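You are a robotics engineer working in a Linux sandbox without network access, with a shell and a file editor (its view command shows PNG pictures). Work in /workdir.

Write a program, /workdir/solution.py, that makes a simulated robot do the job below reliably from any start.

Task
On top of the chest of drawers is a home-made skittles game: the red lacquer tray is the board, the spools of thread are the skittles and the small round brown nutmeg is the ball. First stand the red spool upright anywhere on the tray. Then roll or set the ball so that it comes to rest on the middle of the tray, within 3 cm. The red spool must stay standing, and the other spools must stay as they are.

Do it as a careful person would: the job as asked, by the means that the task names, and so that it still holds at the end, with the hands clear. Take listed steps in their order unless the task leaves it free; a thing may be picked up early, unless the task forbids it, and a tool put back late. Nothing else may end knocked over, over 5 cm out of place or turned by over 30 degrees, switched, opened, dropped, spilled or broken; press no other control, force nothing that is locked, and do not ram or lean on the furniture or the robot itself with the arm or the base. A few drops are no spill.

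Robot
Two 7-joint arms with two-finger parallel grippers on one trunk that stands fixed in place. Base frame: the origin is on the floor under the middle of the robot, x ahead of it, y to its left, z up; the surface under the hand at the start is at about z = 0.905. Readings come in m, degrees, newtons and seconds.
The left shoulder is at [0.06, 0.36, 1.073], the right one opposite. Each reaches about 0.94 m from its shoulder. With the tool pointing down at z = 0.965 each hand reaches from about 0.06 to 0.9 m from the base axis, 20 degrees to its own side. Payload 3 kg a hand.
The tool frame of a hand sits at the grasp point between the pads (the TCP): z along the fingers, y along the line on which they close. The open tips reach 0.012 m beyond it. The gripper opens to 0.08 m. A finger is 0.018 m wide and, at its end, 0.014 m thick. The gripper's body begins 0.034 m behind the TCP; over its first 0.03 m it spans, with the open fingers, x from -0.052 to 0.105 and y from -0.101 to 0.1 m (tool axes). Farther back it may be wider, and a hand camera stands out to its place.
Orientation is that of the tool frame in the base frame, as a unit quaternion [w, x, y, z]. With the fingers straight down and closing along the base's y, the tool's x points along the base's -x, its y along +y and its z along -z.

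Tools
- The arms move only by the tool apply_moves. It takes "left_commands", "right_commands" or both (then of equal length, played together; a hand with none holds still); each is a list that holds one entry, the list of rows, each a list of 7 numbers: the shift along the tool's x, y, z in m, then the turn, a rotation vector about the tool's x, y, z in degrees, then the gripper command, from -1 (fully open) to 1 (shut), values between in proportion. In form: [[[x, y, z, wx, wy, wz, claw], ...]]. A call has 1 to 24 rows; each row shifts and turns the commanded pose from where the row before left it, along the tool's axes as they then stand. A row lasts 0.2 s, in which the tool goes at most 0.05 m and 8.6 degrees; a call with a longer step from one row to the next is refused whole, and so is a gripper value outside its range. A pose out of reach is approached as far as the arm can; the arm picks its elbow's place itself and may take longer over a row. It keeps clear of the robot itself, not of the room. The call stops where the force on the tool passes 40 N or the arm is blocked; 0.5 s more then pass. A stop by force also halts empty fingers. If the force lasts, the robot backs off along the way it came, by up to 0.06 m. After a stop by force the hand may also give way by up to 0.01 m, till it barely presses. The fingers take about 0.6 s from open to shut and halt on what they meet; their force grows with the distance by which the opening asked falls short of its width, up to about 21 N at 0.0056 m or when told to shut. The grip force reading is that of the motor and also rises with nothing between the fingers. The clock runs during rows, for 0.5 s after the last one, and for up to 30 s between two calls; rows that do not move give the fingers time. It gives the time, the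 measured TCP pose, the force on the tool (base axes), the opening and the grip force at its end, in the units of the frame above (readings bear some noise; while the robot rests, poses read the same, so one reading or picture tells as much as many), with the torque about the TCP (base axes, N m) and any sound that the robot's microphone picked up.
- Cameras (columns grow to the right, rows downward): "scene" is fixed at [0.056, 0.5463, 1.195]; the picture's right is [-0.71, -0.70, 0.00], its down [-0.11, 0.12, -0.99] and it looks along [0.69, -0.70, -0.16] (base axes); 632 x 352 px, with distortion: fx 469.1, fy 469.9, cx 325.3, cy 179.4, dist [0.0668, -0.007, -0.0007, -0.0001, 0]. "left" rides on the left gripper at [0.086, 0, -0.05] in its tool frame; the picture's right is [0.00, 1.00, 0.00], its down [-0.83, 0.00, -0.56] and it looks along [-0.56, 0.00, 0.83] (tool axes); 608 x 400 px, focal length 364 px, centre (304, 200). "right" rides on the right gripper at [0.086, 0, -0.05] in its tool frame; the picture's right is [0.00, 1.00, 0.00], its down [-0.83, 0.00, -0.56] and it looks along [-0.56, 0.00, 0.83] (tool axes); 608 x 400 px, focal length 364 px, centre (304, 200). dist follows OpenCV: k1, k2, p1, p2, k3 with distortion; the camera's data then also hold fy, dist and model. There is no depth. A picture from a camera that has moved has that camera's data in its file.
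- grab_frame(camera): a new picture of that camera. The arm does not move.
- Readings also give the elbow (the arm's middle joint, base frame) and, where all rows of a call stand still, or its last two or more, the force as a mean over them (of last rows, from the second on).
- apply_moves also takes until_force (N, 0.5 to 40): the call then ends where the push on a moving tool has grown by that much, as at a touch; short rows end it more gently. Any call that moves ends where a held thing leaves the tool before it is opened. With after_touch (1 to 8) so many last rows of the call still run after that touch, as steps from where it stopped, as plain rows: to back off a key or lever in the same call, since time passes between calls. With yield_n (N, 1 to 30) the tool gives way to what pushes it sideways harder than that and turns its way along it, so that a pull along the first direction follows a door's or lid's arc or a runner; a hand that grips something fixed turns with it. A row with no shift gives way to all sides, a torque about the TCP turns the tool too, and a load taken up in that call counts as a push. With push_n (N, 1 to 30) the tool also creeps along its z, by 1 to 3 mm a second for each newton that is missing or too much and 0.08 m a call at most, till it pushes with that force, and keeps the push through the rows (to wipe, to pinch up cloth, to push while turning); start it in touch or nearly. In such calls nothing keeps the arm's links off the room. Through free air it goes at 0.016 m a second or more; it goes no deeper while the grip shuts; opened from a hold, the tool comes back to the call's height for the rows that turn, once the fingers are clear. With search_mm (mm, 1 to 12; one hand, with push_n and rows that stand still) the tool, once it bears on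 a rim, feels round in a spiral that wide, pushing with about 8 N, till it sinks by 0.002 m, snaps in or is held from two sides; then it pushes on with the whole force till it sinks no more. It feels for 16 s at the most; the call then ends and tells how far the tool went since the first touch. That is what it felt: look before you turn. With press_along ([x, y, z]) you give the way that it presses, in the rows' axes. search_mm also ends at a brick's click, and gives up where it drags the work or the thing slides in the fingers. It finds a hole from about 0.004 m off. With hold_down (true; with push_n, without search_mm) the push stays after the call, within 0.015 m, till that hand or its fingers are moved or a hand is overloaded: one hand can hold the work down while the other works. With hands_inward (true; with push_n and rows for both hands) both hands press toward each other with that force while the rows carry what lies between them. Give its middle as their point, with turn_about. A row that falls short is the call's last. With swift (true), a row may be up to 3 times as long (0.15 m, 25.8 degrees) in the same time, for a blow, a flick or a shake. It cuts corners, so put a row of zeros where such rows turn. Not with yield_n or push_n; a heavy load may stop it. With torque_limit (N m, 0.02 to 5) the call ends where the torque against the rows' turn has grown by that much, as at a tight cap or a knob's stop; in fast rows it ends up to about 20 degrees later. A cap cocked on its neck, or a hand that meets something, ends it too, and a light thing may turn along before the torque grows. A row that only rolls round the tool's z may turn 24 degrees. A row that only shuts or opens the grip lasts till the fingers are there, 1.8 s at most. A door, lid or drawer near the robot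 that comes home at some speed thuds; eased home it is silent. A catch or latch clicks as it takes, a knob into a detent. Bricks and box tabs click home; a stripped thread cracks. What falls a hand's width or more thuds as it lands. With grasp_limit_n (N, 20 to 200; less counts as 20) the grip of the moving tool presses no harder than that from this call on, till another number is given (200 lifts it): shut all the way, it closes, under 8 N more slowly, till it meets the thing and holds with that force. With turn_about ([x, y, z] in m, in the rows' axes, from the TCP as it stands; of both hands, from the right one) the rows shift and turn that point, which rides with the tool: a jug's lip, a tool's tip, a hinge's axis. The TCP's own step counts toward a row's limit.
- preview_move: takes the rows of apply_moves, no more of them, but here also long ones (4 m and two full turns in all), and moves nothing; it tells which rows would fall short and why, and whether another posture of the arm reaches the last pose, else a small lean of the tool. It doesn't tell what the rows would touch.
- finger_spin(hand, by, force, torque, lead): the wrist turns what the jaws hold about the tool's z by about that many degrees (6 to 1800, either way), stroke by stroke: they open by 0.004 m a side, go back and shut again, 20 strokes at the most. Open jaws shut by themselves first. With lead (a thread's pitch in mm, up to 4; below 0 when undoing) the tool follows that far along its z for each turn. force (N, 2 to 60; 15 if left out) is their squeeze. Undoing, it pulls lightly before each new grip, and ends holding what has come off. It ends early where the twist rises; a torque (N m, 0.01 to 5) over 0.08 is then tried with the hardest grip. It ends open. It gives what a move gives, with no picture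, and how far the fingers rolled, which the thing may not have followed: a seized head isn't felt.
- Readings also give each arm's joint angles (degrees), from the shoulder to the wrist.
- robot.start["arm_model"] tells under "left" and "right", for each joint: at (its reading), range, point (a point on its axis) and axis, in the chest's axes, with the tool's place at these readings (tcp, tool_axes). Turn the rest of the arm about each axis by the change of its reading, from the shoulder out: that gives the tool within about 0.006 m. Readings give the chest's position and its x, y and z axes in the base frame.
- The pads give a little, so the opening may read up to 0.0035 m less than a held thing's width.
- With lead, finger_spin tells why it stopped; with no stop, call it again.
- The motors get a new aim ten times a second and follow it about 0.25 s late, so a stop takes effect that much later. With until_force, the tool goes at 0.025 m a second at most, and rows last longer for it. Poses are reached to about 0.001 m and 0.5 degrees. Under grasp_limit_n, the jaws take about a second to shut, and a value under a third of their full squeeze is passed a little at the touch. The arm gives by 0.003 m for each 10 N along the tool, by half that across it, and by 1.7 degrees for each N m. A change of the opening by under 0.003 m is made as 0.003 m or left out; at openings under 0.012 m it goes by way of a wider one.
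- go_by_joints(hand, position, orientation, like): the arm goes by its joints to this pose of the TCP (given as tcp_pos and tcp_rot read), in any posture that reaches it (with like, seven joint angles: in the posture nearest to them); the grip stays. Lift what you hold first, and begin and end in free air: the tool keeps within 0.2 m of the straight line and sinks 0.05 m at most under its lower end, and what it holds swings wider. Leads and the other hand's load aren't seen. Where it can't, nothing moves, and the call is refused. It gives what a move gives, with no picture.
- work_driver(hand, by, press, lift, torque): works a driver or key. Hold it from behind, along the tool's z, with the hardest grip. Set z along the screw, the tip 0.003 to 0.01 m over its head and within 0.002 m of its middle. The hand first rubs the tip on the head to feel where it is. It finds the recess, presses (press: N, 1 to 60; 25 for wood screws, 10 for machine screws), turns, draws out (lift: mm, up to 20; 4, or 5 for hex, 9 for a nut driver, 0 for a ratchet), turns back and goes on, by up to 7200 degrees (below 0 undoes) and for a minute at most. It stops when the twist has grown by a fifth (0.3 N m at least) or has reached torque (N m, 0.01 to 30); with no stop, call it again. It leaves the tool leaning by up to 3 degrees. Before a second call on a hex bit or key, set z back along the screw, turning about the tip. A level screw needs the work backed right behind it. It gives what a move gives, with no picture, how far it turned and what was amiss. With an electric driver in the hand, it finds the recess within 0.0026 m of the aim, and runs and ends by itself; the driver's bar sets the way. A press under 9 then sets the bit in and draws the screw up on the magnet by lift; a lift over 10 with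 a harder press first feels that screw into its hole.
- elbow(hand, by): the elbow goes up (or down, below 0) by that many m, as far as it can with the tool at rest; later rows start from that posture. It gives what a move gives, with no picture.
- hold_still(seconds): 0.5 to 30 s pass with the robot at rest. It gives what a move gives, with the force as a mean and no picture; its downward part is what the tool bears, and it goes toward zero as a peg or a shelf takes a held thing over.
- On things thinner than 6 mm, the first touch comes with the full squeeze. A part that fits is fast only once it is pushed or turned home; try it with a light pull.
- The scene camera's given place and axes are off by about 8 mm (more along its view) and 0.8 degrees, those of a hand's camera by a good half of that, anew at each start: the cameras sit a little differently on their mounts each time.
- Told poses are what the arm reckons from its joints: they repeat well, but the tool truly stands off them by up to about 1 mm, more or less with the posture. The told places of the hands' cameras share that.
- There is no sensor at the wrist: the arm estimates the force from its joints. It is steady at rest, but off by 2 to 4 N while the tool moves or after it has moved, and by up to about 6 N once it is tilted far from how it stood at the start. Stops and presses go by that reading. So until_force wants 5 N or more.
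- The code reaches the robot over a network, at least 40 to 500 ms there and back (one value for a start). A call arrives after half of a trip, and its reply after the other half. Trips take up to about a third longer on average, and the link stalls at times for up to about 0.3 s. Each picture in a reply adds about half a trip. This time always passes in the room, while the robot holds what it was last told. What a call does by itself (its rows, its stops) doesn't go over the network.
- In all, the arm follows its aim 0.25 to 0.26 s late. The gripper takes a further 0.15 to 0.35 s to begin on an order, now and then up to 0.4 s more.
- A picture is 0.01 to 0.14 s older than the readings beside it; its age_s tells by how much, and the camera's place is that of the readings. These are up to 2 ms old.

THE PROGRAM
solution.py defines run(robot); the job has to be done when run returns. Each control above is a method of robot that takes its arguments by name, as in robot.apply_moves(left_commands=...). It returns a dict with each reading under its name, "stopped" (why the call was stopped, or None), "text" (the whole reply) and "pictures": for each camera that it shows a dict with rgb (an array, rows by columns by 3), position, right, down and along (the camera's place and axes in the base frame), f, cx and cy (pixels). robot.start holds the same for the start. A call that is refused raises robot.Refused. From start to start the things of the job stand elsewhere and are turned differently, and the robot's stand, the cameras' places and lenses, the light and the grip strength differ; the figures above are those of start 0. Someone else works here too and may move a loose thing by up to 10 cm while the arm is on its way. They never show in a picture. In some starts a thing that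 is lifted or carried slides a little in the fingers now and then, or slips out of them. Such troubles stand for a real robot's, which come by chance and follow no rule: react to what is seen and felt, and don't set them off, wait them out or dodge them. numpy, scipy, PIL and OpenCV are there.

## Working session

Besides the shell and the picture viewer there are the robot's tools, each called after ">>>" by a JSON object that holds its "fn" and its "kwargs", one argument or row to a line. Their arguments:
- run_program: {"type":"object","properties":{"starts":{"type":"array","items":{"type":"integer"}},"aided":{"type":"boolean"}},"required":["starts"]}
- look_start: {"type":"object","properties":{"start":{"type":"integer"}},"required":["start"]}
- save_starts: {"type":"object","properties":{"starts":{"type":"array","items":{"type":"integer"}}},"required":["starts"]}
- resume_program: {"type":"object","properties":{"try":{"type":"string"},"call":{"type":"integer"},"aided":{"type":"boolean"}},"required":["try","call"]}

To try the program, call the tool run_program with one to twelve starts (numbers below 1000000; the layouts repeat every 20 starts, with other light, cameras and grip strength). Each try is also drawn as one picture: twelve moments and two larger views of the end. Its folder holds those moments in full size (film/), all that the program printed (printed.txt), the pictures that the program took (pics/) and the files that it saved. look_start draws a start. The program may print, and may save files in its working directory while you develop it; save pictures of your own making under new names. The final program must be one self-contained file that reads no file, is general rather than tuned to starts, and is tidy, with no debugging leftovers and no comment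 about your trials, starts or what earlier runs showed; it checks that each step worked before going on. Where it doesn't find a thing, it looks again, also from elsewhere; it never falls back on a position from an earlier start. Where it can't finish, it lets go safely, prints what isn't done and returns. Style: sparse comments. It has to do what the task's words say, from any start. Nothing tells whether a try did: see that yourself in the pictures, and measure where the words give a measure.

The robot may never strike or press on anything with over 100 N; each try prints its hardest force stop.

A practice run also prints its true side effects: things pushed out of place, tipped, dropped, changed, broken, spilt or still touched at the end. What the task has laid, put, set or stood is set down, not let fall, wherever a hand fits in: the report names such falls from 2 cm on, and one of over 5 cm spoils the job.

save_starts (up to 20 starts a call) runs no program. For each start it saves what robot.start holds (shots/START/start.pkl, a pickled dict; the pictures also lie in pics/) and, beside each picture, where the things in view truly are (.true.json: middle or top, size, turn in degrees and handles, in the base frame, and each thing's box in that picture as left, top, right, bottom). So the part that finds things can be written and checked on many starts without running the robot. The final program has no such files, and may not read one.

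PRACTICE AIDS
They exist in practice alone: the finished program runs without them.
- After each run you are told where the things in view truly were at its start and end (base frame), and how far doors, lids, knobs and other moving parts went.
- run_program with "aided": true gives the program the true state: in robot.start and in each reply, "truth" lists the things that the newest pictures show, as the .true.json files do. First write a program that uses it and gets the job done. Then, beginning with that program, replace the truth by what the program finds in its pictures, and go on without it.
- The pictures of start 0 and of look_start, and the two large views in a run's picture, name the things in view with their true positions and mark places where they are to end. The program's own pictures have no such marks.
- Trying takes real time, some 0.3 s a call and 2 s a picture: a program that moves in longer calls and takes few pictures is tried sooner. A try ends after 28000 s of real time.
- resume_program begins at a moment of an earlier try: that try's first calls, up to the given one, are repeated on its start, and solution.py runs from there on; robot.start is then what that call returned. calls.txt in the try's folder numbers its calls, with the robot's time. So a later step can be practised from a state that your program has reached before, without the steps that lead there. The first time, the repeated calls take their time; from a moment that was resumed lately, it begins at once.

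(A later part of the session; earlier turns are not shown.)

View /workdir/pics/t.png

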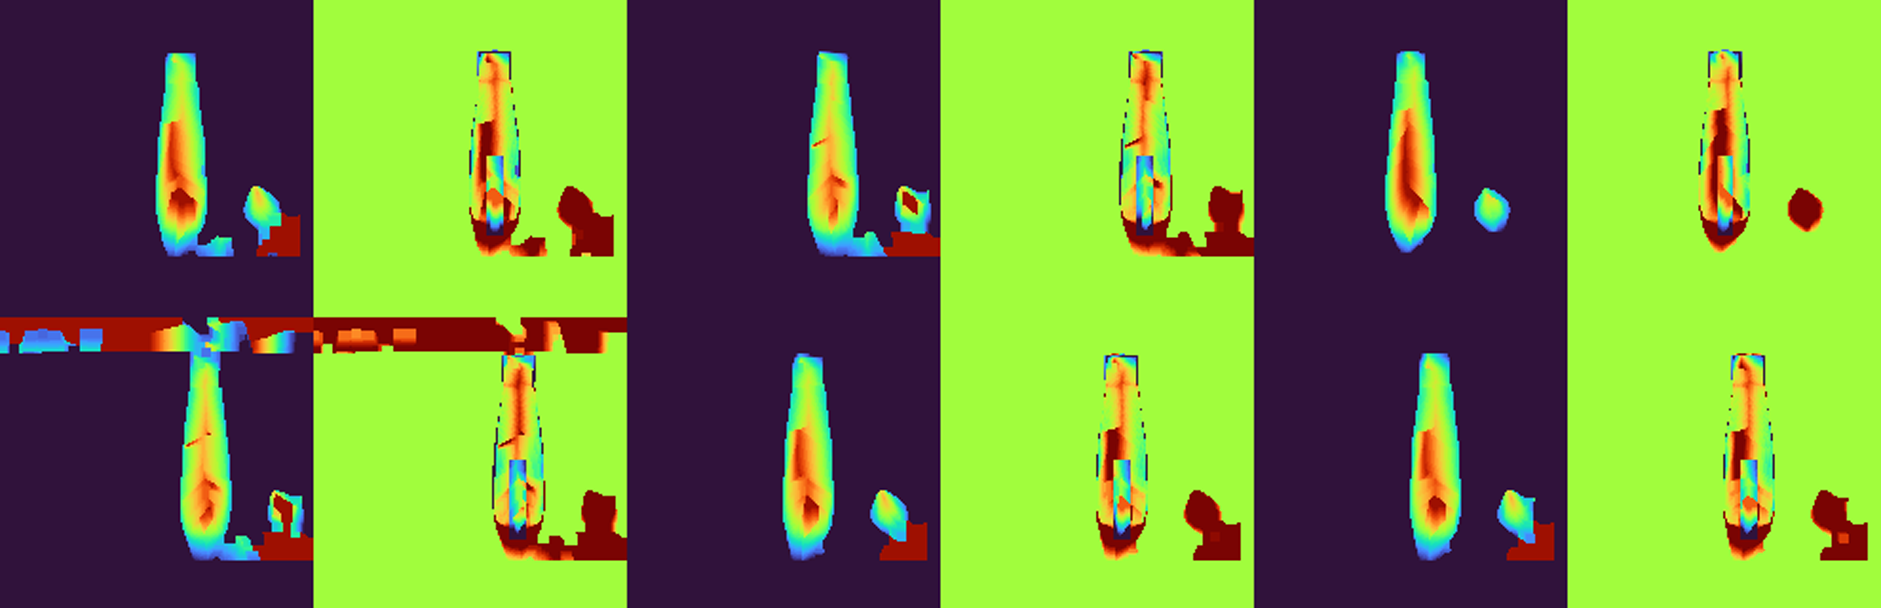

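```bash
cd /workdir && wc -l dev/*.py && cat dev/geo.py
```

```text
   68 dev/act.py
  258 dev/aided1.py
  115 dev/aided2.py
   42 dev/armsdev.py
   16 dev/crop2.py
   19 dev/data.py
   35 dev/devlog.py
   22 dev/exp1.py
   25 dev/exp2.py
  183 dev/geo.py
  221 dev/job.py
   36 dev/mc0.py
  158 dev/plan.py
  265 dev/see.py
   32 dev/t_det.py
   22 dev/t_det2.py
   20 dev/t_hull.py
   18 dev/t_plan.py
   28 dev/t_stats.py
   40 dev/t_stats2.py
   26 dev/t_surv.py
   18 dev/truthscene.py
 1667 total
from dataclasses import dataclass, field

import cv2
import numpy as np
from scipy import ndimage
from scipy.optimize import least_squares, minimize
from scipy.spatial.transform import Rotation

TABLE = 0.905
TRAY_FLOOR = TABLE + 0.005
TRAY_RIM = TABLE + 0.020
TRAY_HALF = np.array([0.120, 0.165])
SPOOL_R, SPOOL_HALF, BALL_R = 0.012, 0.017, 0.011
UP = np.array([0.0, 0.0, 1.0])
SIDE = {"left": 1, "right": -1}
SHOULDER = {hand: np.array([0.06, 0.36 * side, 1.073]) for hand, side in SIDE.items()}
GRID_LOW = np.array([0.28, -0.48, TABLE])
GRID_STEP = 0.004
GRID_SHAPE = (160, 265, 48)


# ---------------------------------------------------------------- geometry

def orient(yaw, pitch):
    """Tool axes. At (0, 0) the fingers point down; a positive pitch raises the camera side."""
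    a, b = np.broadcast_arrays(np.radians(yaw), np.radians(pitch))
    ca, sa, cb, sb = np.cos(a), np.sin(a), np.cos(b), np.sin(b)
    return np.stack([np.stack([-ca * cb, -sa, -ca * sb], -1),
                     np.stack([-sa * cb, ca, -sa * sb], -1),
                     np.stack([sb, 0 * sb, -cb], -1)], -2)


def turn(degrees):
    c, s = np.cos(np.radians(degrees)), np.sin(np.radians(degrees))
    return np.array([[c, -s], [s, c]])


def length(v):
    return np.sqrt(np.sum(np.square(v), axis=-1))


def outside(flat, above):
    """Distance from an upright solid, given the distances from its outline and over its top."""
    return (np.hypot(np.maximum(flat, 0), np.maximum(above, 0))
            + np.minimum(np.maximum(flat, above), 0))


def box(xs, ys, zs, step):
    axes = [np.linspace(a, b, int(np.ceil(abs(b - a) / step)) + 1) for a, b in (xs, ys, zs)]
    return np.stack(np.meshgrid(*axes), -1).reshape(-1, 3)


HAND_BODY = np.vstack([
    box((-0.022, 0.022), (-0.101, 0.101), (-0.034, -0.034), 0.015),
    box((-0.028, 0.028), (-0.103, 0.103), (-0.060, -0.120), 0.060),
    box((-0.052, -0.030), (-0.017, 0.017), (-0.040, -0.040), 0.012),
    box((-0.052, -0.052), (-0.017, 0.017), (-0.059, -0.078), 0.020),
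    box((0.076, 0.102), (-0.016, 0.016), (-0.045, -0.045), 0.016),
    box((0.110, 0.110), (-0.016, 0.016), (-0.058, -0.080), 0.022),
    box((0.045, 0.060), (0.0, 0.0), (-0.070, -0.070), 0.015),
    box((-0.070, -0.070), (-0.070, 0.070), (-0.105, -0.140), 0.070)])


def finger_points(opening):
    h = opening / 2
    one = np.vstack([box((-0.009, 0.009), (h, h + 0.014), (-0.004, 0.012), 0.016),
                     box((-0.011, 0.011), (h + 0.004, h + 0.022), (-0.014, -0.014), 0.022),
                     box((-0.011, 0.011), (h + 0.010, h + 0.027), (-0.024, -0.024), 0.022)])
    return np.vstack([one, one * [1, -1, 1]])


def arm_posture(hand, tcp, yaw, pitch):
    """Spare reach (m), spare turn of the last joint (degrees) and points on wrist and forearm."""
    axes = orient(yaw, pitch)
    x, y, z = axes[..., 0], axes[..., 1], axes[..., 2]
    corner = tcp - 0.207 * z
    span = corner - SHOULDER[hand]
    out = span - np.sum(span * z, -1, keepdims=True) * z
    out /= length(out)[..., None]
    wrist = corner - 0.088 * out
    arm = wrist - SHOULDER[hand]
    reach = length(arm)
    plain = yaw - np.degrees(np.arctan2(span[..., 1], span[..., 0]))
    roll = np.degrees(np.arctan2(-np.sum(out * y, -1), -np.sum(out * x, -1)))
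    joint = SIDE[hand] * (plain + (roll - plain + 180) % 360 - 180)
    bend = np.arccos(np.clip((reach ** 2 + 0.393 ** 2 - 0.327 ** 2) / (0.786 * reach), -1, 1))
    back = -arm / reach[..., None] * np.cos(bend)[..., None] + UP * np.sin(bend)[..., None]
    links = np.stack([tcp - 0.13 * z, corner, wrist, wrist + 0.08 * back, wrist + 0.18 * back], -2)
    return 0.712 - reach, np.minimum(119 - joint, joint + 209), links


# ---------------------------------------------------------------- what is known of the scene

@dataclass
class Thing:
    centre: np.ndarray
    axis: np.ndarray = field(default_factory=UP.copy)
    is_ball: bool = False

    @property
    def lying(self):
        return abs(self.axis[2]) < 0.7

    def outline(self):
        """Points on what may meet something when the thing is carried."""
        if self.is_ball:
            return self.centre + box((-0.007, 0.007), (-0.007, 0.007), (-BALL_R, -BALL_R), 0.014)
        across = np.cross(self.axis, UP) if self.lying else np.array([1.0, 0.0, 0.0])
        axes = np.array([across, np.cross(self.axis, across), self.axis])
        return self.centre + box((-SPOOL_R, SPOOL_R), (-SPOOL_R, SPOOL_R), (-SPOOL_HALF, SPOOL_HALF), 0.034) @ axes

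    def distance(self, points):
        d = points - self.centre
        if self.is_ball:
            return outside(length(d[..., :2]), d[..., 2]).clip(0) - BALL_R
        if self.lying:
            along = d[..., :2] @ self.axis[:2]
            across = d[..., :2] @ (turn(90) @ self.axis[:2])
            flat = outside(np.abs(along) - SPOOL_HALF, np.abs(across) - SPOOL_R)
            return outside(flat, d[..., 2] - SPOOL_R)
        return outside(length(d[..., :2]) - SPOOL_R, d[..., 2] - SPOOL_HALF)


@dataclass
class Tray:
    centre: np.ndarray
    yaw: float

    def edge_distance(self, xy):
        q = np.abs((xy - self.centre) @ turn(self.yaw)) - TRAY_HALF + 0.018
        return outside(q[..., 0], q[..., 1]) - 0.018

    def point(self, local):
        return self.centre + np.asarray(local) @ turn(self.yaw).T


class Scene:
    def __init__(self):
        self.tray = None
        self.things = {}
        self.corners = None
        self.bulk = None

    @property
    def wall(self):
        return self.corners[1][0] + 0.002

    def on_chest(self, xy, margin=0.0):
        return np.all((xy > self.corners[0] + margin) & (xy < self.corners[1] - margin), -1)

    def set_bulk(self, heights):
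        solid = np.arange(GRID_SHAPE[2]) * GRID_STEP < heights[..., None]
        self.bulk = (ndimage.distance_transform_edt(~solid) - 0.5) * GRID_STEP

    def others(self):
        return {name: thing for name, thing in self.things.items() if name not in ("red", "ball")}

    def ground(self, xy):
        return np.where(self.tray.edge_distance(xy) < 0, TRAY_FLOOR, TABLE)

    def distance(self, points, without=None):
        """Distance of points from all that stands on the chest, and from the wall."""
        cells = (points - GRID_LOW) / GRID_STEP
        beyond = length(cells - np.clip(cells, 0, np.array(GRID_SHAPE) - 1)) * GRID_STEP
        d = ndimage.map_coordinates(self.bulk, np.moveaxis(cells, -1, 0), order=1, mode="nearest")
        d = np.minimum(np.hypot(d, beyond) * np.sign(d), self.wall - points[..., 0])
        rim = np.abs(self.tray.edge_distance(points[..., :2]) + 0.006) - 0.006
        d = np.minimum(d, outside(rim, points[..., 2] - TRAY_RIM))
        for name, thing in self.things.items():
            if name != without:
                d = np.minimum(d, thing.distance(points))
        return d

    def hand_gap(self, tcp, yaw, pitch, opening, target=None):
        """Least distance of the hand from anything; its fingers may be next to the target."""
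        axes = np.swapaxes(orient(yaw, pitch), -1, -2)
        body = HAND_BODY @ axes + tcp[..., None, :]
        fingers = finger_points(opening) @ axes + tcp[..., None, :]
        gap = np.minimum(self.distance(body, target), body[..., 2] - self.ground(body[..., :2]))
        return np.minimum(gap.min(-1), self.distance(fingers, target).min(-1))

    def arm_gap(self, links):
        return np.minimum(self.distance(links), links[..., 2] - TRAY_FLOOR).min(-1) - 0.052
```

```bash
cd /workdir && cat dev/see.py
```

```text
from geo import *


# ---------------------------------------------------------------- seeing

MOUNT_SPREAD = np.array([0.004, 0.004, 0.005, 0.008, 0.008, 0.008])
GRID_HALF = (np.array(GRID_SHAPE[:2]) - 1) * GRID_STEP / 2
GRID_MIDDLE = GRID_LOW[:2] + GRID_HALF
AROUND = np.stack([f(np.arange(20) * np.pi / 10) for f in (np.cos, np.sin)], -1)


def ramp(x, zero, one):
    return np.clip((x - zero) / (one - zero), 0, 1)


def unit(v):
    return v / length(v)[..., None]


def lattice(centre, half, step):
    xs, ys = (np.arange(-h, h + step / 2, step) for h in np.broadcast_to(half, 2))
    return np.stack(np.meshgrid(xs, ys, indexing="ij"), -1) + centre[:2]


def at_height(xy, z):
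    return np.concatenate([xy, np.broadcast_to(z, xy.shape[:-1])[..., None]], -1)


class Camera:
    """What is learnt about a hand's camera: how it sits on its mount, and the hue of the wood in it."""

    def __init__(self):
        self.error = np.zeros(6)
        self.wood_hue = None


class View:
    def __init__(self, camera, picture):
        self.camera = camera
        self.told = np.array(picture["position"], float)
        self.axes = np.array([picture[k] for k in ("right", "down", "along")], float).T
        self.f, self.middle = picture["f"], np.array([picture["cx"], picture["cy"]]) - 0.5
        rgb = np.asarray(picture["rgb"], np.float32)
        self.light = np.log(cv2.GaussianBlur(rgb[..., 1], (0, 0), 0.7) + 6)
        rgb = cv2.GaussianBlur(rgb, (0, 0), 1.1)
        r, g, b = np.moveaxis(rgb, -1, 0)
        hue = np.degrees(np.arctan2(3 ** 0.5 * (g - b), 2 * r - g - b)).astype(np.float32)
        self.saturation = 1 - (rgb.min(-1) + 1) / (rgb.max(-1) + 1)
        if camera.wood_hue is None:
            camera.wood_hue = float(np.median(hue[(hue > 12) & (hue < 30) & (self.saturation > 0.55)]))
        self.hue = hue - camera.wood_hue
        self.cream = within(self.hue, 11, 25, 4) * within(self.saturation, 0.33, 0.63, 0.07)
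        self.cream *= ramp(self.light - np.median(self.light), 0.0, 0.3)
        self.brown = (within(cv2.blur(self.hue, (3, 3)), 3.5, 8.5, 2.5)
                      * within(self.saturation, 0.52, 0.76, 0.09))
        self.wood = within(self.hue, -5, 9, 2) * ramp(self.saturation, 0.42, 0.5)
        rows, columns = np.indices(hue.shape)
        self.fingers = (rows > 0.69 * hue.shape[0]) & (np.abs(columns - self.middle[0]) > 0.3 * self.f)
        self.red = within(self.hue, -25, -8, 6) * ramp(self.saturation, 0.25, 0.4)

    def frame(self, error=None):
        error = self.camera.error if error is None else error
        return self.told + self.axes @ error[:3], self.axes @ Rotation.from_rotvec(error[3:]).as_matrix()

    @property
    def eye(self):
        return self.frame()[0]

    def project(self, points, error=None):
        eye, axes = self.frame(error)
        p = (points - eye) @ axes
        return self.f * p[..., :2] / np.maximum(p[..., 2:], 1e-3) + self.middle

    def meet(self, pixels, z, error=None):
        """Where the rays of these pixels meet the level z."""
        eye, axes = self.frame(error)
        rays = at_height((pixels - self.middle) / self.f, 1.0) @ axes.T
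        return eye + rays * ((z - eye[2]) / np.minimum(rays[..., 2], -1e-3))[..., None]

    def sample(self, image, points):
        """The image's values where it shows these points; NaN outside it."""
        pixels = self.project(points)
        return ndimage.map_coordinates(image, [pixels[..., 1], pixels[..., 0]], order=1, cval=np.nan)


def mean_seen(layers):
    return np.nansum(layers, 0) / np.maximum(np.isfinite(layers).sum(0), 1)


def within(x, low, high, soft):
    return np.nan_to_num(np.minimum(ramp(x, low - soft, low), ramp(x, high + soft, high)))


def round_fit(view, colour, image, full, centres, ring, width):
    """How well discs with this outline have the colour inside and a step down in the image all round."""
    def seen(layer, scale):
        return view.sample(layer, centres[:, None] + scale * ring)

    inside = np.nan_to_num((seen(colour, 0.3) + seen(colour, 0.65)) / 2).mean(-1)
    edge = np.tanh(np.nan_to_num(seen(image, 1 - width) - seen(image, 1 + width)) / full)
    return inside * (edge.mean(-1) - 0.3 * edge.std(-1))


def top_fit(view, centres, width):
    ring = SPOOL_R * at_height(AROUND, 0.0)
    return round_fit(view, view.cream, view.light, 0.2, centres + UP * SPOOL_HALF, ring, width)


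def ball_fit(view, centres, width):
    sight = unit(centres - view.eye)
    across = unit(np.cross(sight, [1.0, 0.0, 0.0]))
    ring = (BALL_R - 0.001) * AROUND @ np.stack([across, np.cross(sight, across)], -2)
    return round_fit(view, view.brown, view.hue, 2.5, centres, ring, width)


def peaks(view, scene, fit, height, seeds):
    """The middles, this high over the ground, where the fit is good; each with its fit."""
    def lifted(xy):
        return at_height(xy, scene.ground(xy) + height)

    found = []
    scores = fit(view, lifted(seeds), 0.3) if len(seeds) else np.zeros(1)
    while scores.max() > 0.35 and len(found) < 12:
        xy = seeds[scores.argmax()]
        scores[length(seeds - xy) < 0.016] = 0
        for step, width in ((0.0008, 0.2), (0.0003, 0.08)):
            near = lattice(xy, 5 * step, step).reshape(-1, 2)
            fits = fit(view, lifted(near), width)
            xy = np.average(near, axis=0, weights=np.exp((fits - fits.max()) / 0.02))
        found.append((lifted(xy), fit(view, lifted(xy[None]), 0.25)[0]))
    return [(centre, score) for centre, score in found if score > 0.5]


def seeds_where(view, scene, mask, height):
    xy = lattice(GRID_MIDDLE, GRID_HALF, 0.002).reshape(-1, 2)
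    xy = xy[scene.on_chest(xy) | (scene.tray.edge_distance(xy) < 0)]
    return xy[view.sample(mask, at_height(xy, scene.ground(xy) + height)) > 0.5]


def standing_spools(view, scene):
    return peaks(view, scene, top_fit, SPOOL_HALF, seeds_where(view, scene, view.cream, 2 * SPOOL_HALF))


def balls(view, scene):
    return peaks(view, scene, ball_fit, BALL_R, seeds_where(view, scene, view.brown, BALL_R))


def find_tray(views):
    """Fits the tray's outline to its rim, which is redder than the wood round it."""
    step = 0.004
    points = at_height(lattice(GRID_MIDDLE, GRID_HALF, step), TRAY_RIM - 0.002)
    red = mean_seen([view.sample(view.red, points) for view in views]).astype(np.float32)
    best = (-np.inf,)
    for yaw in np.arange(-90.0, 90.0, 3.0):
        d = Tray(np.zeros(2), yaw).edge_distance(lattice(np.zeros(2), 0.216, step))
        kernel = (-np.sign(d) * (np.abs(d) < 0.010)).astype(np.float32)
        match = cv2.filter2D(red, -1, kernel, borderType=cv2.BORDER_CONSTANT)
        best = max(best, (match.max(), *points.reshape(-1, 3)[match.argmax(), :2], yaw))
    straight = [[(side * TRAY_HALF[0], s * TRAY_HALF[1]), (side, 0)] for side in (-1, 1) for s in np.linspace(-0.85, 0.85, 24)]
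    straight += [[(s * TRAY_HALF[0], side * TRAY_HALF[1]), (0, side)] for side in (-1, 1) for s in np.linspace(-0.8, 0.8, 18)]
    edge, normal = np.moveaxis(np.array(straight), 1, 0)

    def fit(p, width):
        tray = Tray(p[:2], p[2])
        pair = at_height(tray.point([edge - width * normal, edge + width * normal]), TRAY_RIM - 0.002)
        return mean_seen([np.subtract(*view.sample(view.red, pair)) for view in views]).mean()

    p = np.array(best[1:])
    for width in (0.004, 0.0015):
        simplex = p + np.vstack([np.zeros(3), np.diag([width, width, 400 * width])])
        p = minimize(lambda q: -fit(q, width), p, method="Nelder-Mead",
                     options=dict(initial_simplex=simplex, xatol=1e-3, fatol=1e-3)).x
    return Tray(p[:2], p[2]), fit(p, 0.004)


def support_of(group):
    return sum(fit ** 2 for _, _, fit in group)


def gather(sightings, radius):
    """Groups (view, centre, fit) sightings of one place; the best supported group comes first."""
    groups = []
    for sighting in sorted(sightings, key=lambda s: -s[2]):
        near = [g for g in groups if length(g[0][1][:2] - sighting[1][:2]) < radius]
        if near:
            near[0].append(sighting)
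        else:
            groups.append([sighting])
    return sorted(groups, key=support_of, reverse=True)


def place_of(group):
    weights = [fit ** 4 / length(centre - view.eye) ** 2 for view, centre, fit in group]
    return np.average([centre for _, centre, _ in group], axis=0, weights=weights)


def sightings_of(finder, views, scene):
    return [(view, centre, fit) for view in views for centre, fit in finder(view, scene)]


def calibrate(views, scene):
    """Finds the cameras' mount errors that make all sightings of the spools' tops agree."""
    cameras = list({id(view.camera): view.camera for view in views}.values())
    clear = [s for s in sightings_of(standing_spools, views, scene) if s[2] > 0.85]
    marks = [[(view, view.project(centre + UP * SPOOL_HALF), group[0][1][2] + SPOOL_HALF)
              for view, centre, _ in group] for group in gather(clear, 0.022) if len(group) > 1]

    def misfit(p):
        errors = p.reshape(-1, 6) * MOUNT_SPREAD
        parts = [p]
        for mark in marks:
            xy = np.array([view.meet(pixel, z, errors[cameras.index(view.camera)])[:2] for view, pixel, z in mark])
            parts.append((xy - np.mean(xy, 0)).ravel() / 0.0006)
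        return np.concatenate(parts)

    best = least_squares(misfit, np.zeros(6 * len(cameras)), loss="soft_l1", f_scale=1.5).x
    for camera, error in zip(cameras, best.reshape(-1, 6)):
        camera.error = error * MOUNT_SPREAD


def redness(views, centre):
    """How red the thread of a standing spool is, from the views that show its side."""
    total = weight = 0.0
    for view in views:
        sight = view.eye - centre
        toward = unit(sight * [1, 1, 0])
        side = centre + 0.011 * toward + np.outer([-0.008, -0.004, 0.0, 0.004], UP)
        red = view.sample(view.red, side).mean()
        slant = ramp(length(sight[:2]) / sight[2], 0.12, 0.4)
        if np.isfinite(red):
            total, weight = total + slant * red, weight + slant
    return total / (weight + 0.05)


def find_chest(views):
    """The low and the high corner of the chest's wooden top."""
    points = at_height(lattice(GRID_MIDDLE, GRID_HALF, 0.002), TABLE)
    wood = mean_seen([view.sample(view.wood, points) for view in views]) > 0.5
    xs = points[wood.mean(1) > 0.3, 0, 0]
    ys = points[0, wood.mean(0) > 0.3, 1]
    return np.array([xs[0], ys[0]]), np.array([xs[-1], ys[-1]])


def find_bulk(views, scene):
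    """Heights of the large things: what is left when all space seen against wood or wall is cut away."""
    xy = lattice(GRID_MIDDLE, GRID_HALF, GRID_STEP)
    area = scene.on_chest(xy) & (scene.tray.edge_distance(xy) > 0.004)
    cells = np.argwhere(np.broadcast_to(area[..., None], GRID_SHAPE))
    hidden = area.copy()
    for view in views:
        pixels = np.moveaxis(np.indices(view.hue.shape)[::-1], 0, -1)
        wall = ((view.meet(pixels, TABLE)[..., 0] > scene.wall - 0.006) & (view.hue > 4)
                & (view.saturation > 0.27) & (view.light > np.median(view.light) - 0.1))
        free = cv2.medianBlur(np.uint8((wall | (view.wood > 0.5)) & ~view.fingers), 5)
        free = cv2.dilate(cv2.erode(free, np.ones((11, 11))), np.ones((9, 9))).astype(np.float32)
        cells = cells[~(view.sample(free, GRID_LOW + (cells + [0, 0, 0.5]) * GRID_STEP) > 0.5)]
        hidden &= ~(view.sample(free, at_height(xy, TABLE)) > 0.5)
    solid = np.zeros(GRID_SHAPE, bool)
    solid[tuple(cells.T)] = True
    begun = np.maximum.accumulate(solid, -1)
    heights = np.minimum.accumulate(solid | ~begun, -1).sum(-1) * GRID_STEP * begun[..., 17]
    heights = ndimage.grey_closing(heights, (5, 5))
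    large = ndimage.binary_opening(heights > 0.02, np.ones((5, 5)))
    large = ndimage.binary_propagation(ndimage.binary_opening(hidden, np.ones((8, 8))), mask=large)
    return heights * ndimage.binary_dilation(large)
```

```bash
cd /workdir && cat dev/plan.py dev/act.py
```

```text
from geo import *


# ---------------------------------------------------------------- planning

YAWS = np.arange(-240.0, 241.0, 10.0)
PITCHES = [0, -8, -15, -20, -25, -30, -35, 10, 20, 30, 35, 40, 45, 50]
HOVER = 0.06
LET_GO = 0.040


@dataclass
class Plan:
    name: str
    hand: str
    pick: np.ndarray
    opening: float
    put: np.ndarray
    spot: np.ndarray


def pose_of(tcp, yaw, pitch):
    return np.array([*tcp, yaw, pitch], float)


def raised(pose, height):
    return pose + [0, 0, height, 0, 0]


def tip_depth(pitch):
    a = np.radians(np.abs(pitch))
    return 0.012 * np.cos(a) + 0.009 * np.sin(a)


def rate(scene, hand, tcp, yaw, pitch, opening, target):
    """Merit of hand poses; minus infinity where they are out of reach or touch something."""
    tcp = np.broadcast_to(tcp, yaw.shape + (3,))
    reach, roll, links = arm_posture(hand, tcp, yaw, pitch)
    usable = (reach > 0.002) & (roll > 15)
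    gap = np.full(yaw.shape, -1.0)
    gap[usable] = np.minimum(scene.arm_gap(links[usable]),
                             scene.hand_gap(tcp[usable], yaw[usable], pitch[usable], opening, target))
    merit = (np.minimum(gap, 0.016) + np.minimum(gap, 0.008) + 0.25 * np.minimum(reach, 0.02)
             + 1e-4 * np.minimum(roll, 35) - 2e-4 * np.abs(pitch) - 1e-5 * np.abs(yaw))
    return np.where(gap > 0.0025, merit, -np.inf)


def grip_offset(thing, pitch):
    """From the thing's middle to the TCP that holds it."""
    if thing.is_ball:
        return UP * (tip_depth(pitch) + 0.0025 - BALL_R)
    return UP * 0.013


def plan_shift(scene, name, spots, current):
    """Best way to take a standing thing and set it, as it stood, on one of the (centre, merit) spots."""
    thing = scene.things[name]
    best, best_merit = None, -np.inf
    for styles in ([(0.050, 0.0, 0.0), (0.036, 0.0, -0.006)],
                   [(0.080, -0.024, 0.0), (0.080, 0.024, 0.0)]):
        for hand in SIDE:
            for pitch in PITCHES:
                pitches = np.full(YAWS.shape, float(pitch))
                offset = grip_offset(thing, pitch)
                grips = []
                for opening, aside, bonus in styles:
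                    tcp = thing.centre + offset + aside * orient(YAWS, pitches)[..., 1]
                    merit = rate(scene, hand, tcp, YAWS, pitches, opening, name) + bonus
                    if merit.max() + 0.03 > best_merit and np.isfinite(merit.max()):
                        grips.append((opening, tcp, merit + 0.002 * (hand == current)))
                for centre, worth in spots if grips else []:
                    put = rate(scene, hand, centre + offset, YAWS, pitches, LET_GO, name)
                    for opening, tcp, pick in grips:
                        total = pick[:, None] + 0.6 * put + worth - 2e-5 * np.abs(YAWS[:, None] - YAWS)
                        i, j = np.unravel_index(np.argmax(total), total.shape)
                        if total[i, j] > best_merit:
                            best_merit = total[i, j]
                            best = Plan(name, hand, pose_of(tcp[i], YAWS[i], pitch), opening,
                                        pose_of(centre + offset, YAWS[j], pitch), centre)
        if best:
            return best
    return None


def spool_spots(scene):
    """Places on the tray for the red spool that leave the ball's way and the middle free."""
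    tray, ball = scene.tray, scene.things.get("ball")
    spots = []
    for local in [(a, b) for a in (-0.065, 0.0, 0.065) for b in (-0.105, 0.105)]:
        centre = np.append(tray.point(local), TRAY_FLOOR + SPOOL_HALF)
        if scene.distance(centre[None], "red")[0] < 0.035:
            continue
        worth = -0.02 * length(centre - scene.things["red"].centre)
        if ball:
            way = np.linspace(ball.centre[:2], tray.centre, 30)
            worth += 0.25 * min(length(way - centre[:2]).min(), 0.06)
        spots.append((centre, worth))
    return spots


def plan_for(scene, name, current):
    spots = spool_spots(scene) if name == "red" else [(np.append(scene.tray.centre, TRAY_FLOOR + BALL_R), 0.0)]
    return plan_shift(scene, name, spots, current)


def look_heights(pitch):
    """How far over a grip the hand's camera sees the thing well."""
    return (HOVER, 0.03) if pitch > -10 else (HOVER - 0.0004 * pitch,)


def within_reach(hand, pose):
    pose = pose.copy()
    for _ in range(4):
        lack = 0.006 - arm_posture(hand, pose[:3], pose[3], pose[4])[0]
        if lack > 0:
            inward = SHOULDER[hand][:2] - pose[:2]
            pose[:2] += lack * inward / length(inward)
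    return pose


def steps(a, b, shift, degrees):
    count = max(1, int(np.ceil(max(length(b[:3] - a[:3]) / shift, length(b[3:] - a[3:]) / degrees))))
    return np.linspace(a, b, count + 1)[1:]


def way_gaps(scene, hand, poses, opening, target, load):
    tcp, yaw, pitch = poses[:, :3], poses[:, 3], poses[:, 4]
    reach, roll, links = arm_posture(hand, tcp, yaw, pitch)
    gap = np.minimum(scene.hand_gap(tcp, yaw, pitch, opening, target), scene.arm_gap(links))
    if load is not None:
        carried = load @ np.swapaxes(orient(yaw, pitch), -1, -2) + tcp[:, None]
        gap = np.minimum(gap, scene.distance(carried, target).min(-1))
    return np.where((reach > -0.004) & (roll > 3), gap, -1.0)


def route(scene, hand, start, goal, opening, lowest, wanted, target=None, load=None):
    """The lowest up-across-down way that keeps the wanted gap, else the clearest; None if all touch."""
    ends = way_gaps(scene, hand, np.array([start, goal]), opening, target, load)
    hub = np.append(scene.tray.centre, 0.0)
    best, best_gap = None, -np.inf
    for height in lowest + np.array([0.0, 0.01, 0.02, 0.04, 0.07, 0.11, 0.15, 0.2]):
        a, b = (within_reach(hand, raised(p, max(height - p[2], 0))) for p in (start, goal))
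        hub[2] = max(a[2], b[2])
        ways = [[a, b],
                [a, within_reach(hand, pose_of((a[:3] + b[:3]) / 2, *a[3:])), b],
                [a, within_reach(hand, pose_of((a[:3] + b[:3]) / 2, *b[3:])), b],
                [a, within_reach(hand, pose_of(hub, *a[3:])), within_reach(hand, pose_of(hub, *b[3:])), b]]
        for way in ways:
            way = [start, *way, goal]
            poses = np.vstack([steps(p, q, 0.01, 4.0) for p, q in zip(way, way[1:])])
            needed = np.minimum.reduce([np.full(len(poses), wanted)] + [
                gap + 0.15 * length(poses[:, :2] - end[:2]) for gap, end in zip(ends, (start, goal))])
            gaps = way_gaps(scene, hand, poses, opening, target, load)
            if np.all(gaps > needed - 0.001):
                return way[1:]
            if gaps.min() > best_gap + 0.001:
                best, best_gap = way[1:], gaps.min()
    return best if best_gap > min(0.003, ends.min() - 0.001) else None
from geo import *
from plan import *


# ---------------------------------------------------------------- moving

class Arms:
    """Moves one hand at a time through poses of x, y, z, yaw and pitch."""

    def __init__(self, robot):
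        self.robot, self.state = robot, robot.start
        self.hand = "left"
        self.yaw = {hand: 0.0 for hand in SIDE}
        self.claw = {hand: -1.0 for hand in SIDE}

    @property
    def frame(self):
        w, x, y, z = self.state[self.hand + "_tcp_rot"]
        return np.array(self.state[self.hand + "_tcp_pos"], float), Rotation.from_quat([x, y, z, w]).as_matrix()

    @property
    def pose(self):
        tcp, axes = self.frame
        yaw, last = np.degrees(np.arctan2(-axes[0, 1], axes[1, 1])), self.yaw[self.hand]
        return pose_of(tcp, last + (yaw - last + 180) % 360 - 180, np.degrees(np.arctan2(axes[2, 0], -axes[2, 2])))

    @property
    def opening(self):
        return self.state[self.hand + "_opening"]

    @property
    def holding(self):
        return self.claw[self.hand] == 1 and 0.014 < self.opening < 0.038

    def play(self, rows, **guard):
        rows = [[*map(float, row), self.claw[self.hand]] for row in rows]
        self.state = self.robot.apply_moves(**{self.hand + "_commands": [rows]}, **guard)
        return not self.state["stopped"]

    def grip(self, opening):
        self.claw[self.hand] = float(1 - opening / 0.04)
        self.play(np.zeros((4, 6))) or self.play(np.zeros((4, 6)))

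    def move(self, way, shift=0.04, **guard):
        """Goes through the poses in rows of that shift at most; tells whether nothing stopped it."""
        poses = [self.pose]
        for goal in way:
            if goal is way[-1] or length((goal - poses[-1]) * [1, 1, 1, 0.001, 0.001]) > 0.0007:
                poses += list(steps(poses[-1], goal, shift, 7.0))
        poses = poses[1:] + poses[-1:]
        for first in range(0, len(poses), 24):
            part, rows = poses[first:first + 24], []
            tcp, axes = self.frame
            for pose in part:
                aim = orient(*pose[3:])
                spin = Rotation.from_matrix(axes.T @ aim).as_rotvec(degrees=True)
                rows.append(np.append(axes.T @ (pose[:3] - tcp), spin))
                tcp, axes = pose[:3], aim
            self.yaw[self.hand] = part[len(part) // 2][3]
            arrived = self.play(rows, **guard)
            self.yaw[self.hand] = self.pose[3]
            if not arrived:
                return False
        return True

    def rise(self, height, shift=0.015):
        goal = within_reach(self.hand, raised(self.pose, height))
        return self.move([goal], shift) or self.move([goal], shift)
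```

```bash
cd /workdir && cat dev/job.py dev/devlog.py dev/exp2.py build.py
```

```text
from geo import *
from plan import *
from see import *
from act import *


# ---------------------------------------------------------------- the job

HIGH = TABLE + 0.345
VIEWPOINTS = [(0.45, 0.08), (0.56, -0.08), (0.60, 0.14), (0.43, -0.14), (0.50, 0.30), (0.55, -0.28)]
LEFT_SURVEY = [(0.54, 0.48, -35), (0.47, 0.34, 0), (0.62, 0.30, 0), (0.45, 0.18, 0), (0.60, 0.12, 0)]


class Stuck(Exception):
    pass


class Job:
    def __init__(self, robot):
        self.robot = robot
        self.arms = Arms(robot)
        self.scene = Scene()
        self.cameras = {hand: Camera() for hand in SIDE}
        self.set_down = {}

    def look(self):
        hand = self.arms.hand
        return View(self.cameras[hand], self.robot.grab_frame(camera=hand)["pictures"][hand])

    def travel(self, goal, opening=0.08):
        arms = self.arms
        goal = within_reach(arms.hand, goal)
        for _ in range(3):
            way = [goal]
            if self.scene.bulk is not None:
                way = route(self.scene, arms.hand, arms.pose, goal, max(arms.opening, opening), TABLE + 0.075, 0.02)
            if way:
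                arms.claw[arms.hand] = float(1 - opening / 0.04)
                if arms.move(way) and length(arms.pose[:3] - goal[:3]) < 0.02:
                    return
            arms.rise(0.04)
        raise Stuck("the hand finds no free way")

    def look_from(self, x, y, yaw=0, z=HIGH, pitch=15):
        self.travel(np.array([x, y, z, yaw, pitch], float))
        return self.look()

    def use(self, hand):
        if hand != self.arms.hand:
            self.travel(np.array([0.34, 0.48 * SIDE[self.arms.hand], HIGH, 0, 0]))
            self.arms.hand = hand

    def tray_views(self):
        """Nearer views of the spools on the tray, with the hand turned two ways."""
        (x, y), side = self.scene.tray.centre, SIDE[self.arms.hand]
        return [self.look_from(x - 0.01, y + 0.04 + 0.04 * side, -20 * (side > 0), TABLE + 0.21, 5),
                self.look_from(x - 0.01, y + 0.05 + 0.03 * side, -90 * side, TABLE + 0.25, 15)]

    def survey(self):
        scene, views = self.scene, []
        self.use("right")
        for x, y in VIEWPOINTS:
            views.append(self.look_from(x, y))
            scene.tray, fit = find_tray(views)
            if len(views) > 1 and fit > 0.4:
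                break
        else:
            raise Stuck("the tray is not to be seen")
        views += self.tray_views()
        self.use("left")
        views += [self.look_from(*place) for place in LEFT_SURVEY] + self.tray_views()
        scene.corners = find_chest(views)
        calibrate(views, scene)
        scene.corners = find_chest(views)
        if not self.update(views, 0.9):
            self.look_round()
        scene.set_bulk(find_bulk(views, scene))

    def update(self, views, support):
        """Takes over what the views show; tells whether the tray, the red spool and the ball are in them."""
        scene = self.scene
        tray, fit = find_tray(views)
        if fit > 0.4:
            scene.tray = tray
        found = {}
        for group in gather(sightings_of(standing_spools, views, scene), 0.01):
            spool = Thing(place_of(group))
            if redness(views, spool.centre) > 0.5:
                if support_of(group) > support:
                    found.setdefault("red", spool)
            elif len(group) > 1 and scene.tray.edge_distance(spool.centre[:2]) < 0:
                known = [n for n, t in scene.others().items() if length(t.centre - spool.centre) < 0.015]
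                scene.things[known[0] if known else len(scene.others())] = spool
        spools = [*scene.others().values(), *found.values()]
        for group in gather(sightings_of(balls, views, scene), 0.01):
            centre = place_of(group)
            if support_of(group) > support and all(s.distance(centre) > 0.008 for s in spools):
                found.setdefault("ball", Thing(centre, is_ball=True))
        scene.things = {**scene.others(), **found}
        return fit > 0.4 and len(found) == 2

    def look_round(self):
        views = []
        for x, y in VIEWPOINTS:
            views.append(self.look_from(x, y))
            if len(views) > 1 and self.update(views, 0.9):
                return
        self.update(views, 0.4)

    def recheck(self, name):
        """How far the thing below the hand is from where it was thought to be; None if it is gone."""
        view, thing = self.look(), self.scene.things[name]
        if thing.is_ball:
            seen = balls(view, self.scene)
        else:
            seen = [s for s in standing_spools(view, self.scene) if redness([view], s[0]) > 0.5]
        seen = [(fit, centre) for centre, fit in seen if length(centre - thing.centre) < 0.02]
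        if not seen:
            return None
        shift = max(seen, key=lambda s: s[0])[1] - thing.centre
        thing.centre = thing.centre + shift
        return shift

    def approach(self, name):
        """Brings a hand just over the thing, following what its camera sees; gives the plan that holds."""
        for _ in range(4):
            plan = plan_for(self.scene, name, self.arms.hand)
            if plan is None:
                raise Stuck("no hand fits round it")
            self.use(plan.hand)
            for height in look_heights(plan.pick[4]):
                self.travel(raised(plan.pick, height), plan.opening)
                shift = self.recheck(plan.name)
                if shift is None:
                    return None
                if length(shift) > 0.004:
                    break
                plan.pick[:3] += shift
            else:
                return plan
        return None

    def take(self, plan):
        arms = self.arms
        arms.move([raised(plan.pick, min(arms.pose[2] - plan.pick[2], 0.03))], 0.015)
        arms.move([plan.pick], 0.01, until_force=10)
        if length(arms.pose[:3] - plan.pick[:3]) > 0.004:
            return False
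        arms.grip(0)
        if not arms.holding:
            arms.grip(plan.opening)
        return arms.holding

    def carry(self, plan):
        arms, scene = self.arms, self.scene
        load = (scene.things[plan.name].outline() - plan.pick[:3]) @ orient(*plan.pick[3:])
        for _ in range(3):
            way = route(scene, arms.hand, arms.pose, raised(plan.put, 0.015), 0.024, plan.pick[2] + 0.028,
                        0.008, plan.name, load)
            if way is None:
                return False
            if arms.move(way[:1], 0.012) and arms.holding and arms.move(way[1:], 0.02) and arms.holding:
                return True
            arms.state = self.robot.hold_still(seconds=1.0)
            if not arms.holding:
                return False
        return False

    def lower(self, pose):
        """Down to the touch; an early stop counts only if the hand then gets no lower."""
        arms = self.arms
        for _ in range(4):
            before = arms.pose[2]
            arms.move([raised(pose, -0.004)], 0.003, until_force=6)
            if arms.pose[2] < pose[2] + 0.003 or before - arms.pose[2] < 0.003:
                return

    def shift(self, name):
        arms = self.arms
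        plan = self.approach(name)
        if plan is None:
            return
        self.set_down.pop(plan.name, None)
        if self.take(plan):
            if self.carry(plan):
                self.lower(plan.put)
                if arms.holding:
                    self.set_down[plan.name] = plan.spot
            self.let_go()
        arms.rise(HOVER)

    def let_go(self):
        arms = self.arms
        if arms.holding:
            self.lower(np.append(arms.pose[:2], [TABLE, *arms.pose[3:]])) if False else None
            arms.grip(LET_GO)

    def in_place(self, name):
        thing, tray = self.scene.things.get(name), self.scene.tray
        if thing is None or thing.lying or name not in self.set_down:
            return False
        off_middle = length(thing.centre[:2] - tray.centre)
        if thing.is_ball:
            return off_middle < 0.015
        return off_middle > 0.05 and tray.edge_distance(thing.centre[:2]) < -0.02

    def work(self):
        self.survey()
        for _ in range(14):
            name = next((n for n in ("red", "ball") if not self.in_place(n)), None)
            if name is None:
                return
            if name not in self.scene.things:
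                raise Stuck("it is not to be seen")
            self.shift(name)
            self.look_round()
        raise Stuck("it keeps going wrong")


def run(robot):
    Job(robot).work()
import pickle, sys, time, traceback
LOG=[]
def _wrap(cls,name,show):
    f=getattr(cls,name)
    def g(self,*a,**k):
        r=f(self,*a,**k); show(self,r,*a,**k); return r
    setattr(cls,name,g)
def _r(x,n=3): return None if x is None else np.round(x,n).tolist()
def _mv(a,r,way,*x,**k):
    s=a.state; h=a.hand; e=a.pose-way[-1]
    print(f"  t={s['t']} {h} to {_r(way[-1])} n{len(way)} err {_r(e*[1000,1000,1000,1,1],1)} open {a.opening} F {s[h+'_wrist_force']} q7 {s[h+'_joint angles'][-1]}", 'STOP '+str(s['stopped'])[:90] if s['stopped'] else '')
_wrap(Arms,'move',_mv)
_wrap(Arms,'grip',lambda a,r,o: print('  grip',o,'->',a.opening))
_wrap(Job,'update',lambda j,r,v,s: print('UPDATE',len(v),r,'tray',_r(j.scene.tray.centre,4),_r(j.scene.tray.yaw,1),{k:_r(t.centre,4)+([_r(t.axis,2)] if t.lying else []) for k,t in j.scene.things.items()}))
_wrap(Job,'recheck',lambda j,r,n: print('RECHECK',n,None if r is None else _r(r*1000,1)))
_wrap(Job,'survey',lambda j,r: (print('SURVEY',_r(j.scene.corners),{h:(_r(c.error[:3]*1000,1),_r(np.degrees(c.error[3:]),2)) for h,c in j.cameras.items()})))
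_wrap(Job,'take',lambda j,r,p: print('TAKE',r))
_wrap(Job,'carry',lambda j,r,p: print('CARRY',r))
_pf=plan_for
def plan_for(*a):
    t=time.time(); p=_pf(*a); print('PLAN',p and (p.name,p.hand,_r(p.pick),p.opening,_r(p.put)),round(time.time()-t,1)); return p
class _Robot:
    def __init__(s,r): s._r=r; s.start=r.start; s.Refused=r.Refused
    def __getattr__(s,n): return getattr(s._r,n)
    def grab_frame(s,camera):
        r=s._r.grab_frame(camera=camera)
        tag=[f.name for f in traceback.extract_stack() if f.name in('survey','look_round','recheck','shift')][-1]
        LOG.append(dict(tag=tag,cam=camera,pic=r['pictures'][camera],truth=r.get('truth'))); print('  look',len(LOG)-1,tag); return r
_run=run
def run(robot):
    out=sys.stdout; sys.stdout=open('dbg.txt','w',buffering=1)
    try: _run(_Robot(robot))
    finally:
        pickle.dump(LOG,open('log.pkl','wb')); sys.stdout=out
        print(*[l[:150] for l in open('dbg.txt') if l.startswith(('RECHECK red None','RECHECK ball None','TAKE F','CARRY F','Not done'))],sep='')
def topple(j, rng, where=None):
    a,s=j.arms,j.scene
    for _ in range(4):
        plan=j.approach('red')
        if plan and j.take(plan): break
        a.rise(0.06); j.look_round()
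    a.rise(0.05)
    for _ in range(500):
        xy=s.tray.point(rng.uniform(-1,1,2)*[0.09,0.135]) if (rng.random()<0.5 if where is None else where) else np.array([rng.uniform(0.45,0.72),rng.uniform(s.tray.centre[1]+0.19,0.24)])
        yaw=rng.uniform(-180,180); pitch=plan.pick[4]+48
        pose=pose_of([*xy,float(s.ground(xy))+0.036],yaw,pitch)
        if s.distance(np.append(xy,0.925)[None],'red')[0]<0.03 or any(length(t.centre[:2]-xy)<0.07 for t in s.others().values()): continue
        if not np.isfinite(rate(s,a.hand,pose[:3],pose[3:4],pose[4:5],0.05,'red')[0]): continue
        way=route(s,a.hand,a.pose,pose,0.03,1.0,0.01,'red')
        if way: break
    a.move(way); a.grip(0.05); a.rise(0.07); print('TOPPLED at',pose)
    return xy
def _run(robot):
    j=Job(robot); j.survey(); rng=np.random.default_rng(int(j.scene.things['red'].centre[0]*1e3))
    xy=topple(j,rng)
    j.look_round()
    for yaw,pitch,z in ((0,0,0.985),(-40*SIDE[j.arms.hand],-25,0.995),(-80*SIDE[j.arms.hand],40,0.985)):
        try: j.travel(pose_of([*xy,z+0.02],yaw,pitch),0.05); shift(j)
        except Stuck: pass
def shift(j): j.look()
import sys,re
out=[]
for f in sys.argv[1:]:
    s=open(f'dev/{f}.py').read()
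    s=re.sub(r'^from (geo|plan|truthscene|see|job|act) import .*\n','',s,flags=re.M)
    out.append(s.strip('\n'))
open('solution.py','w').write('\n\n\n'.join(out)+'\n')
```

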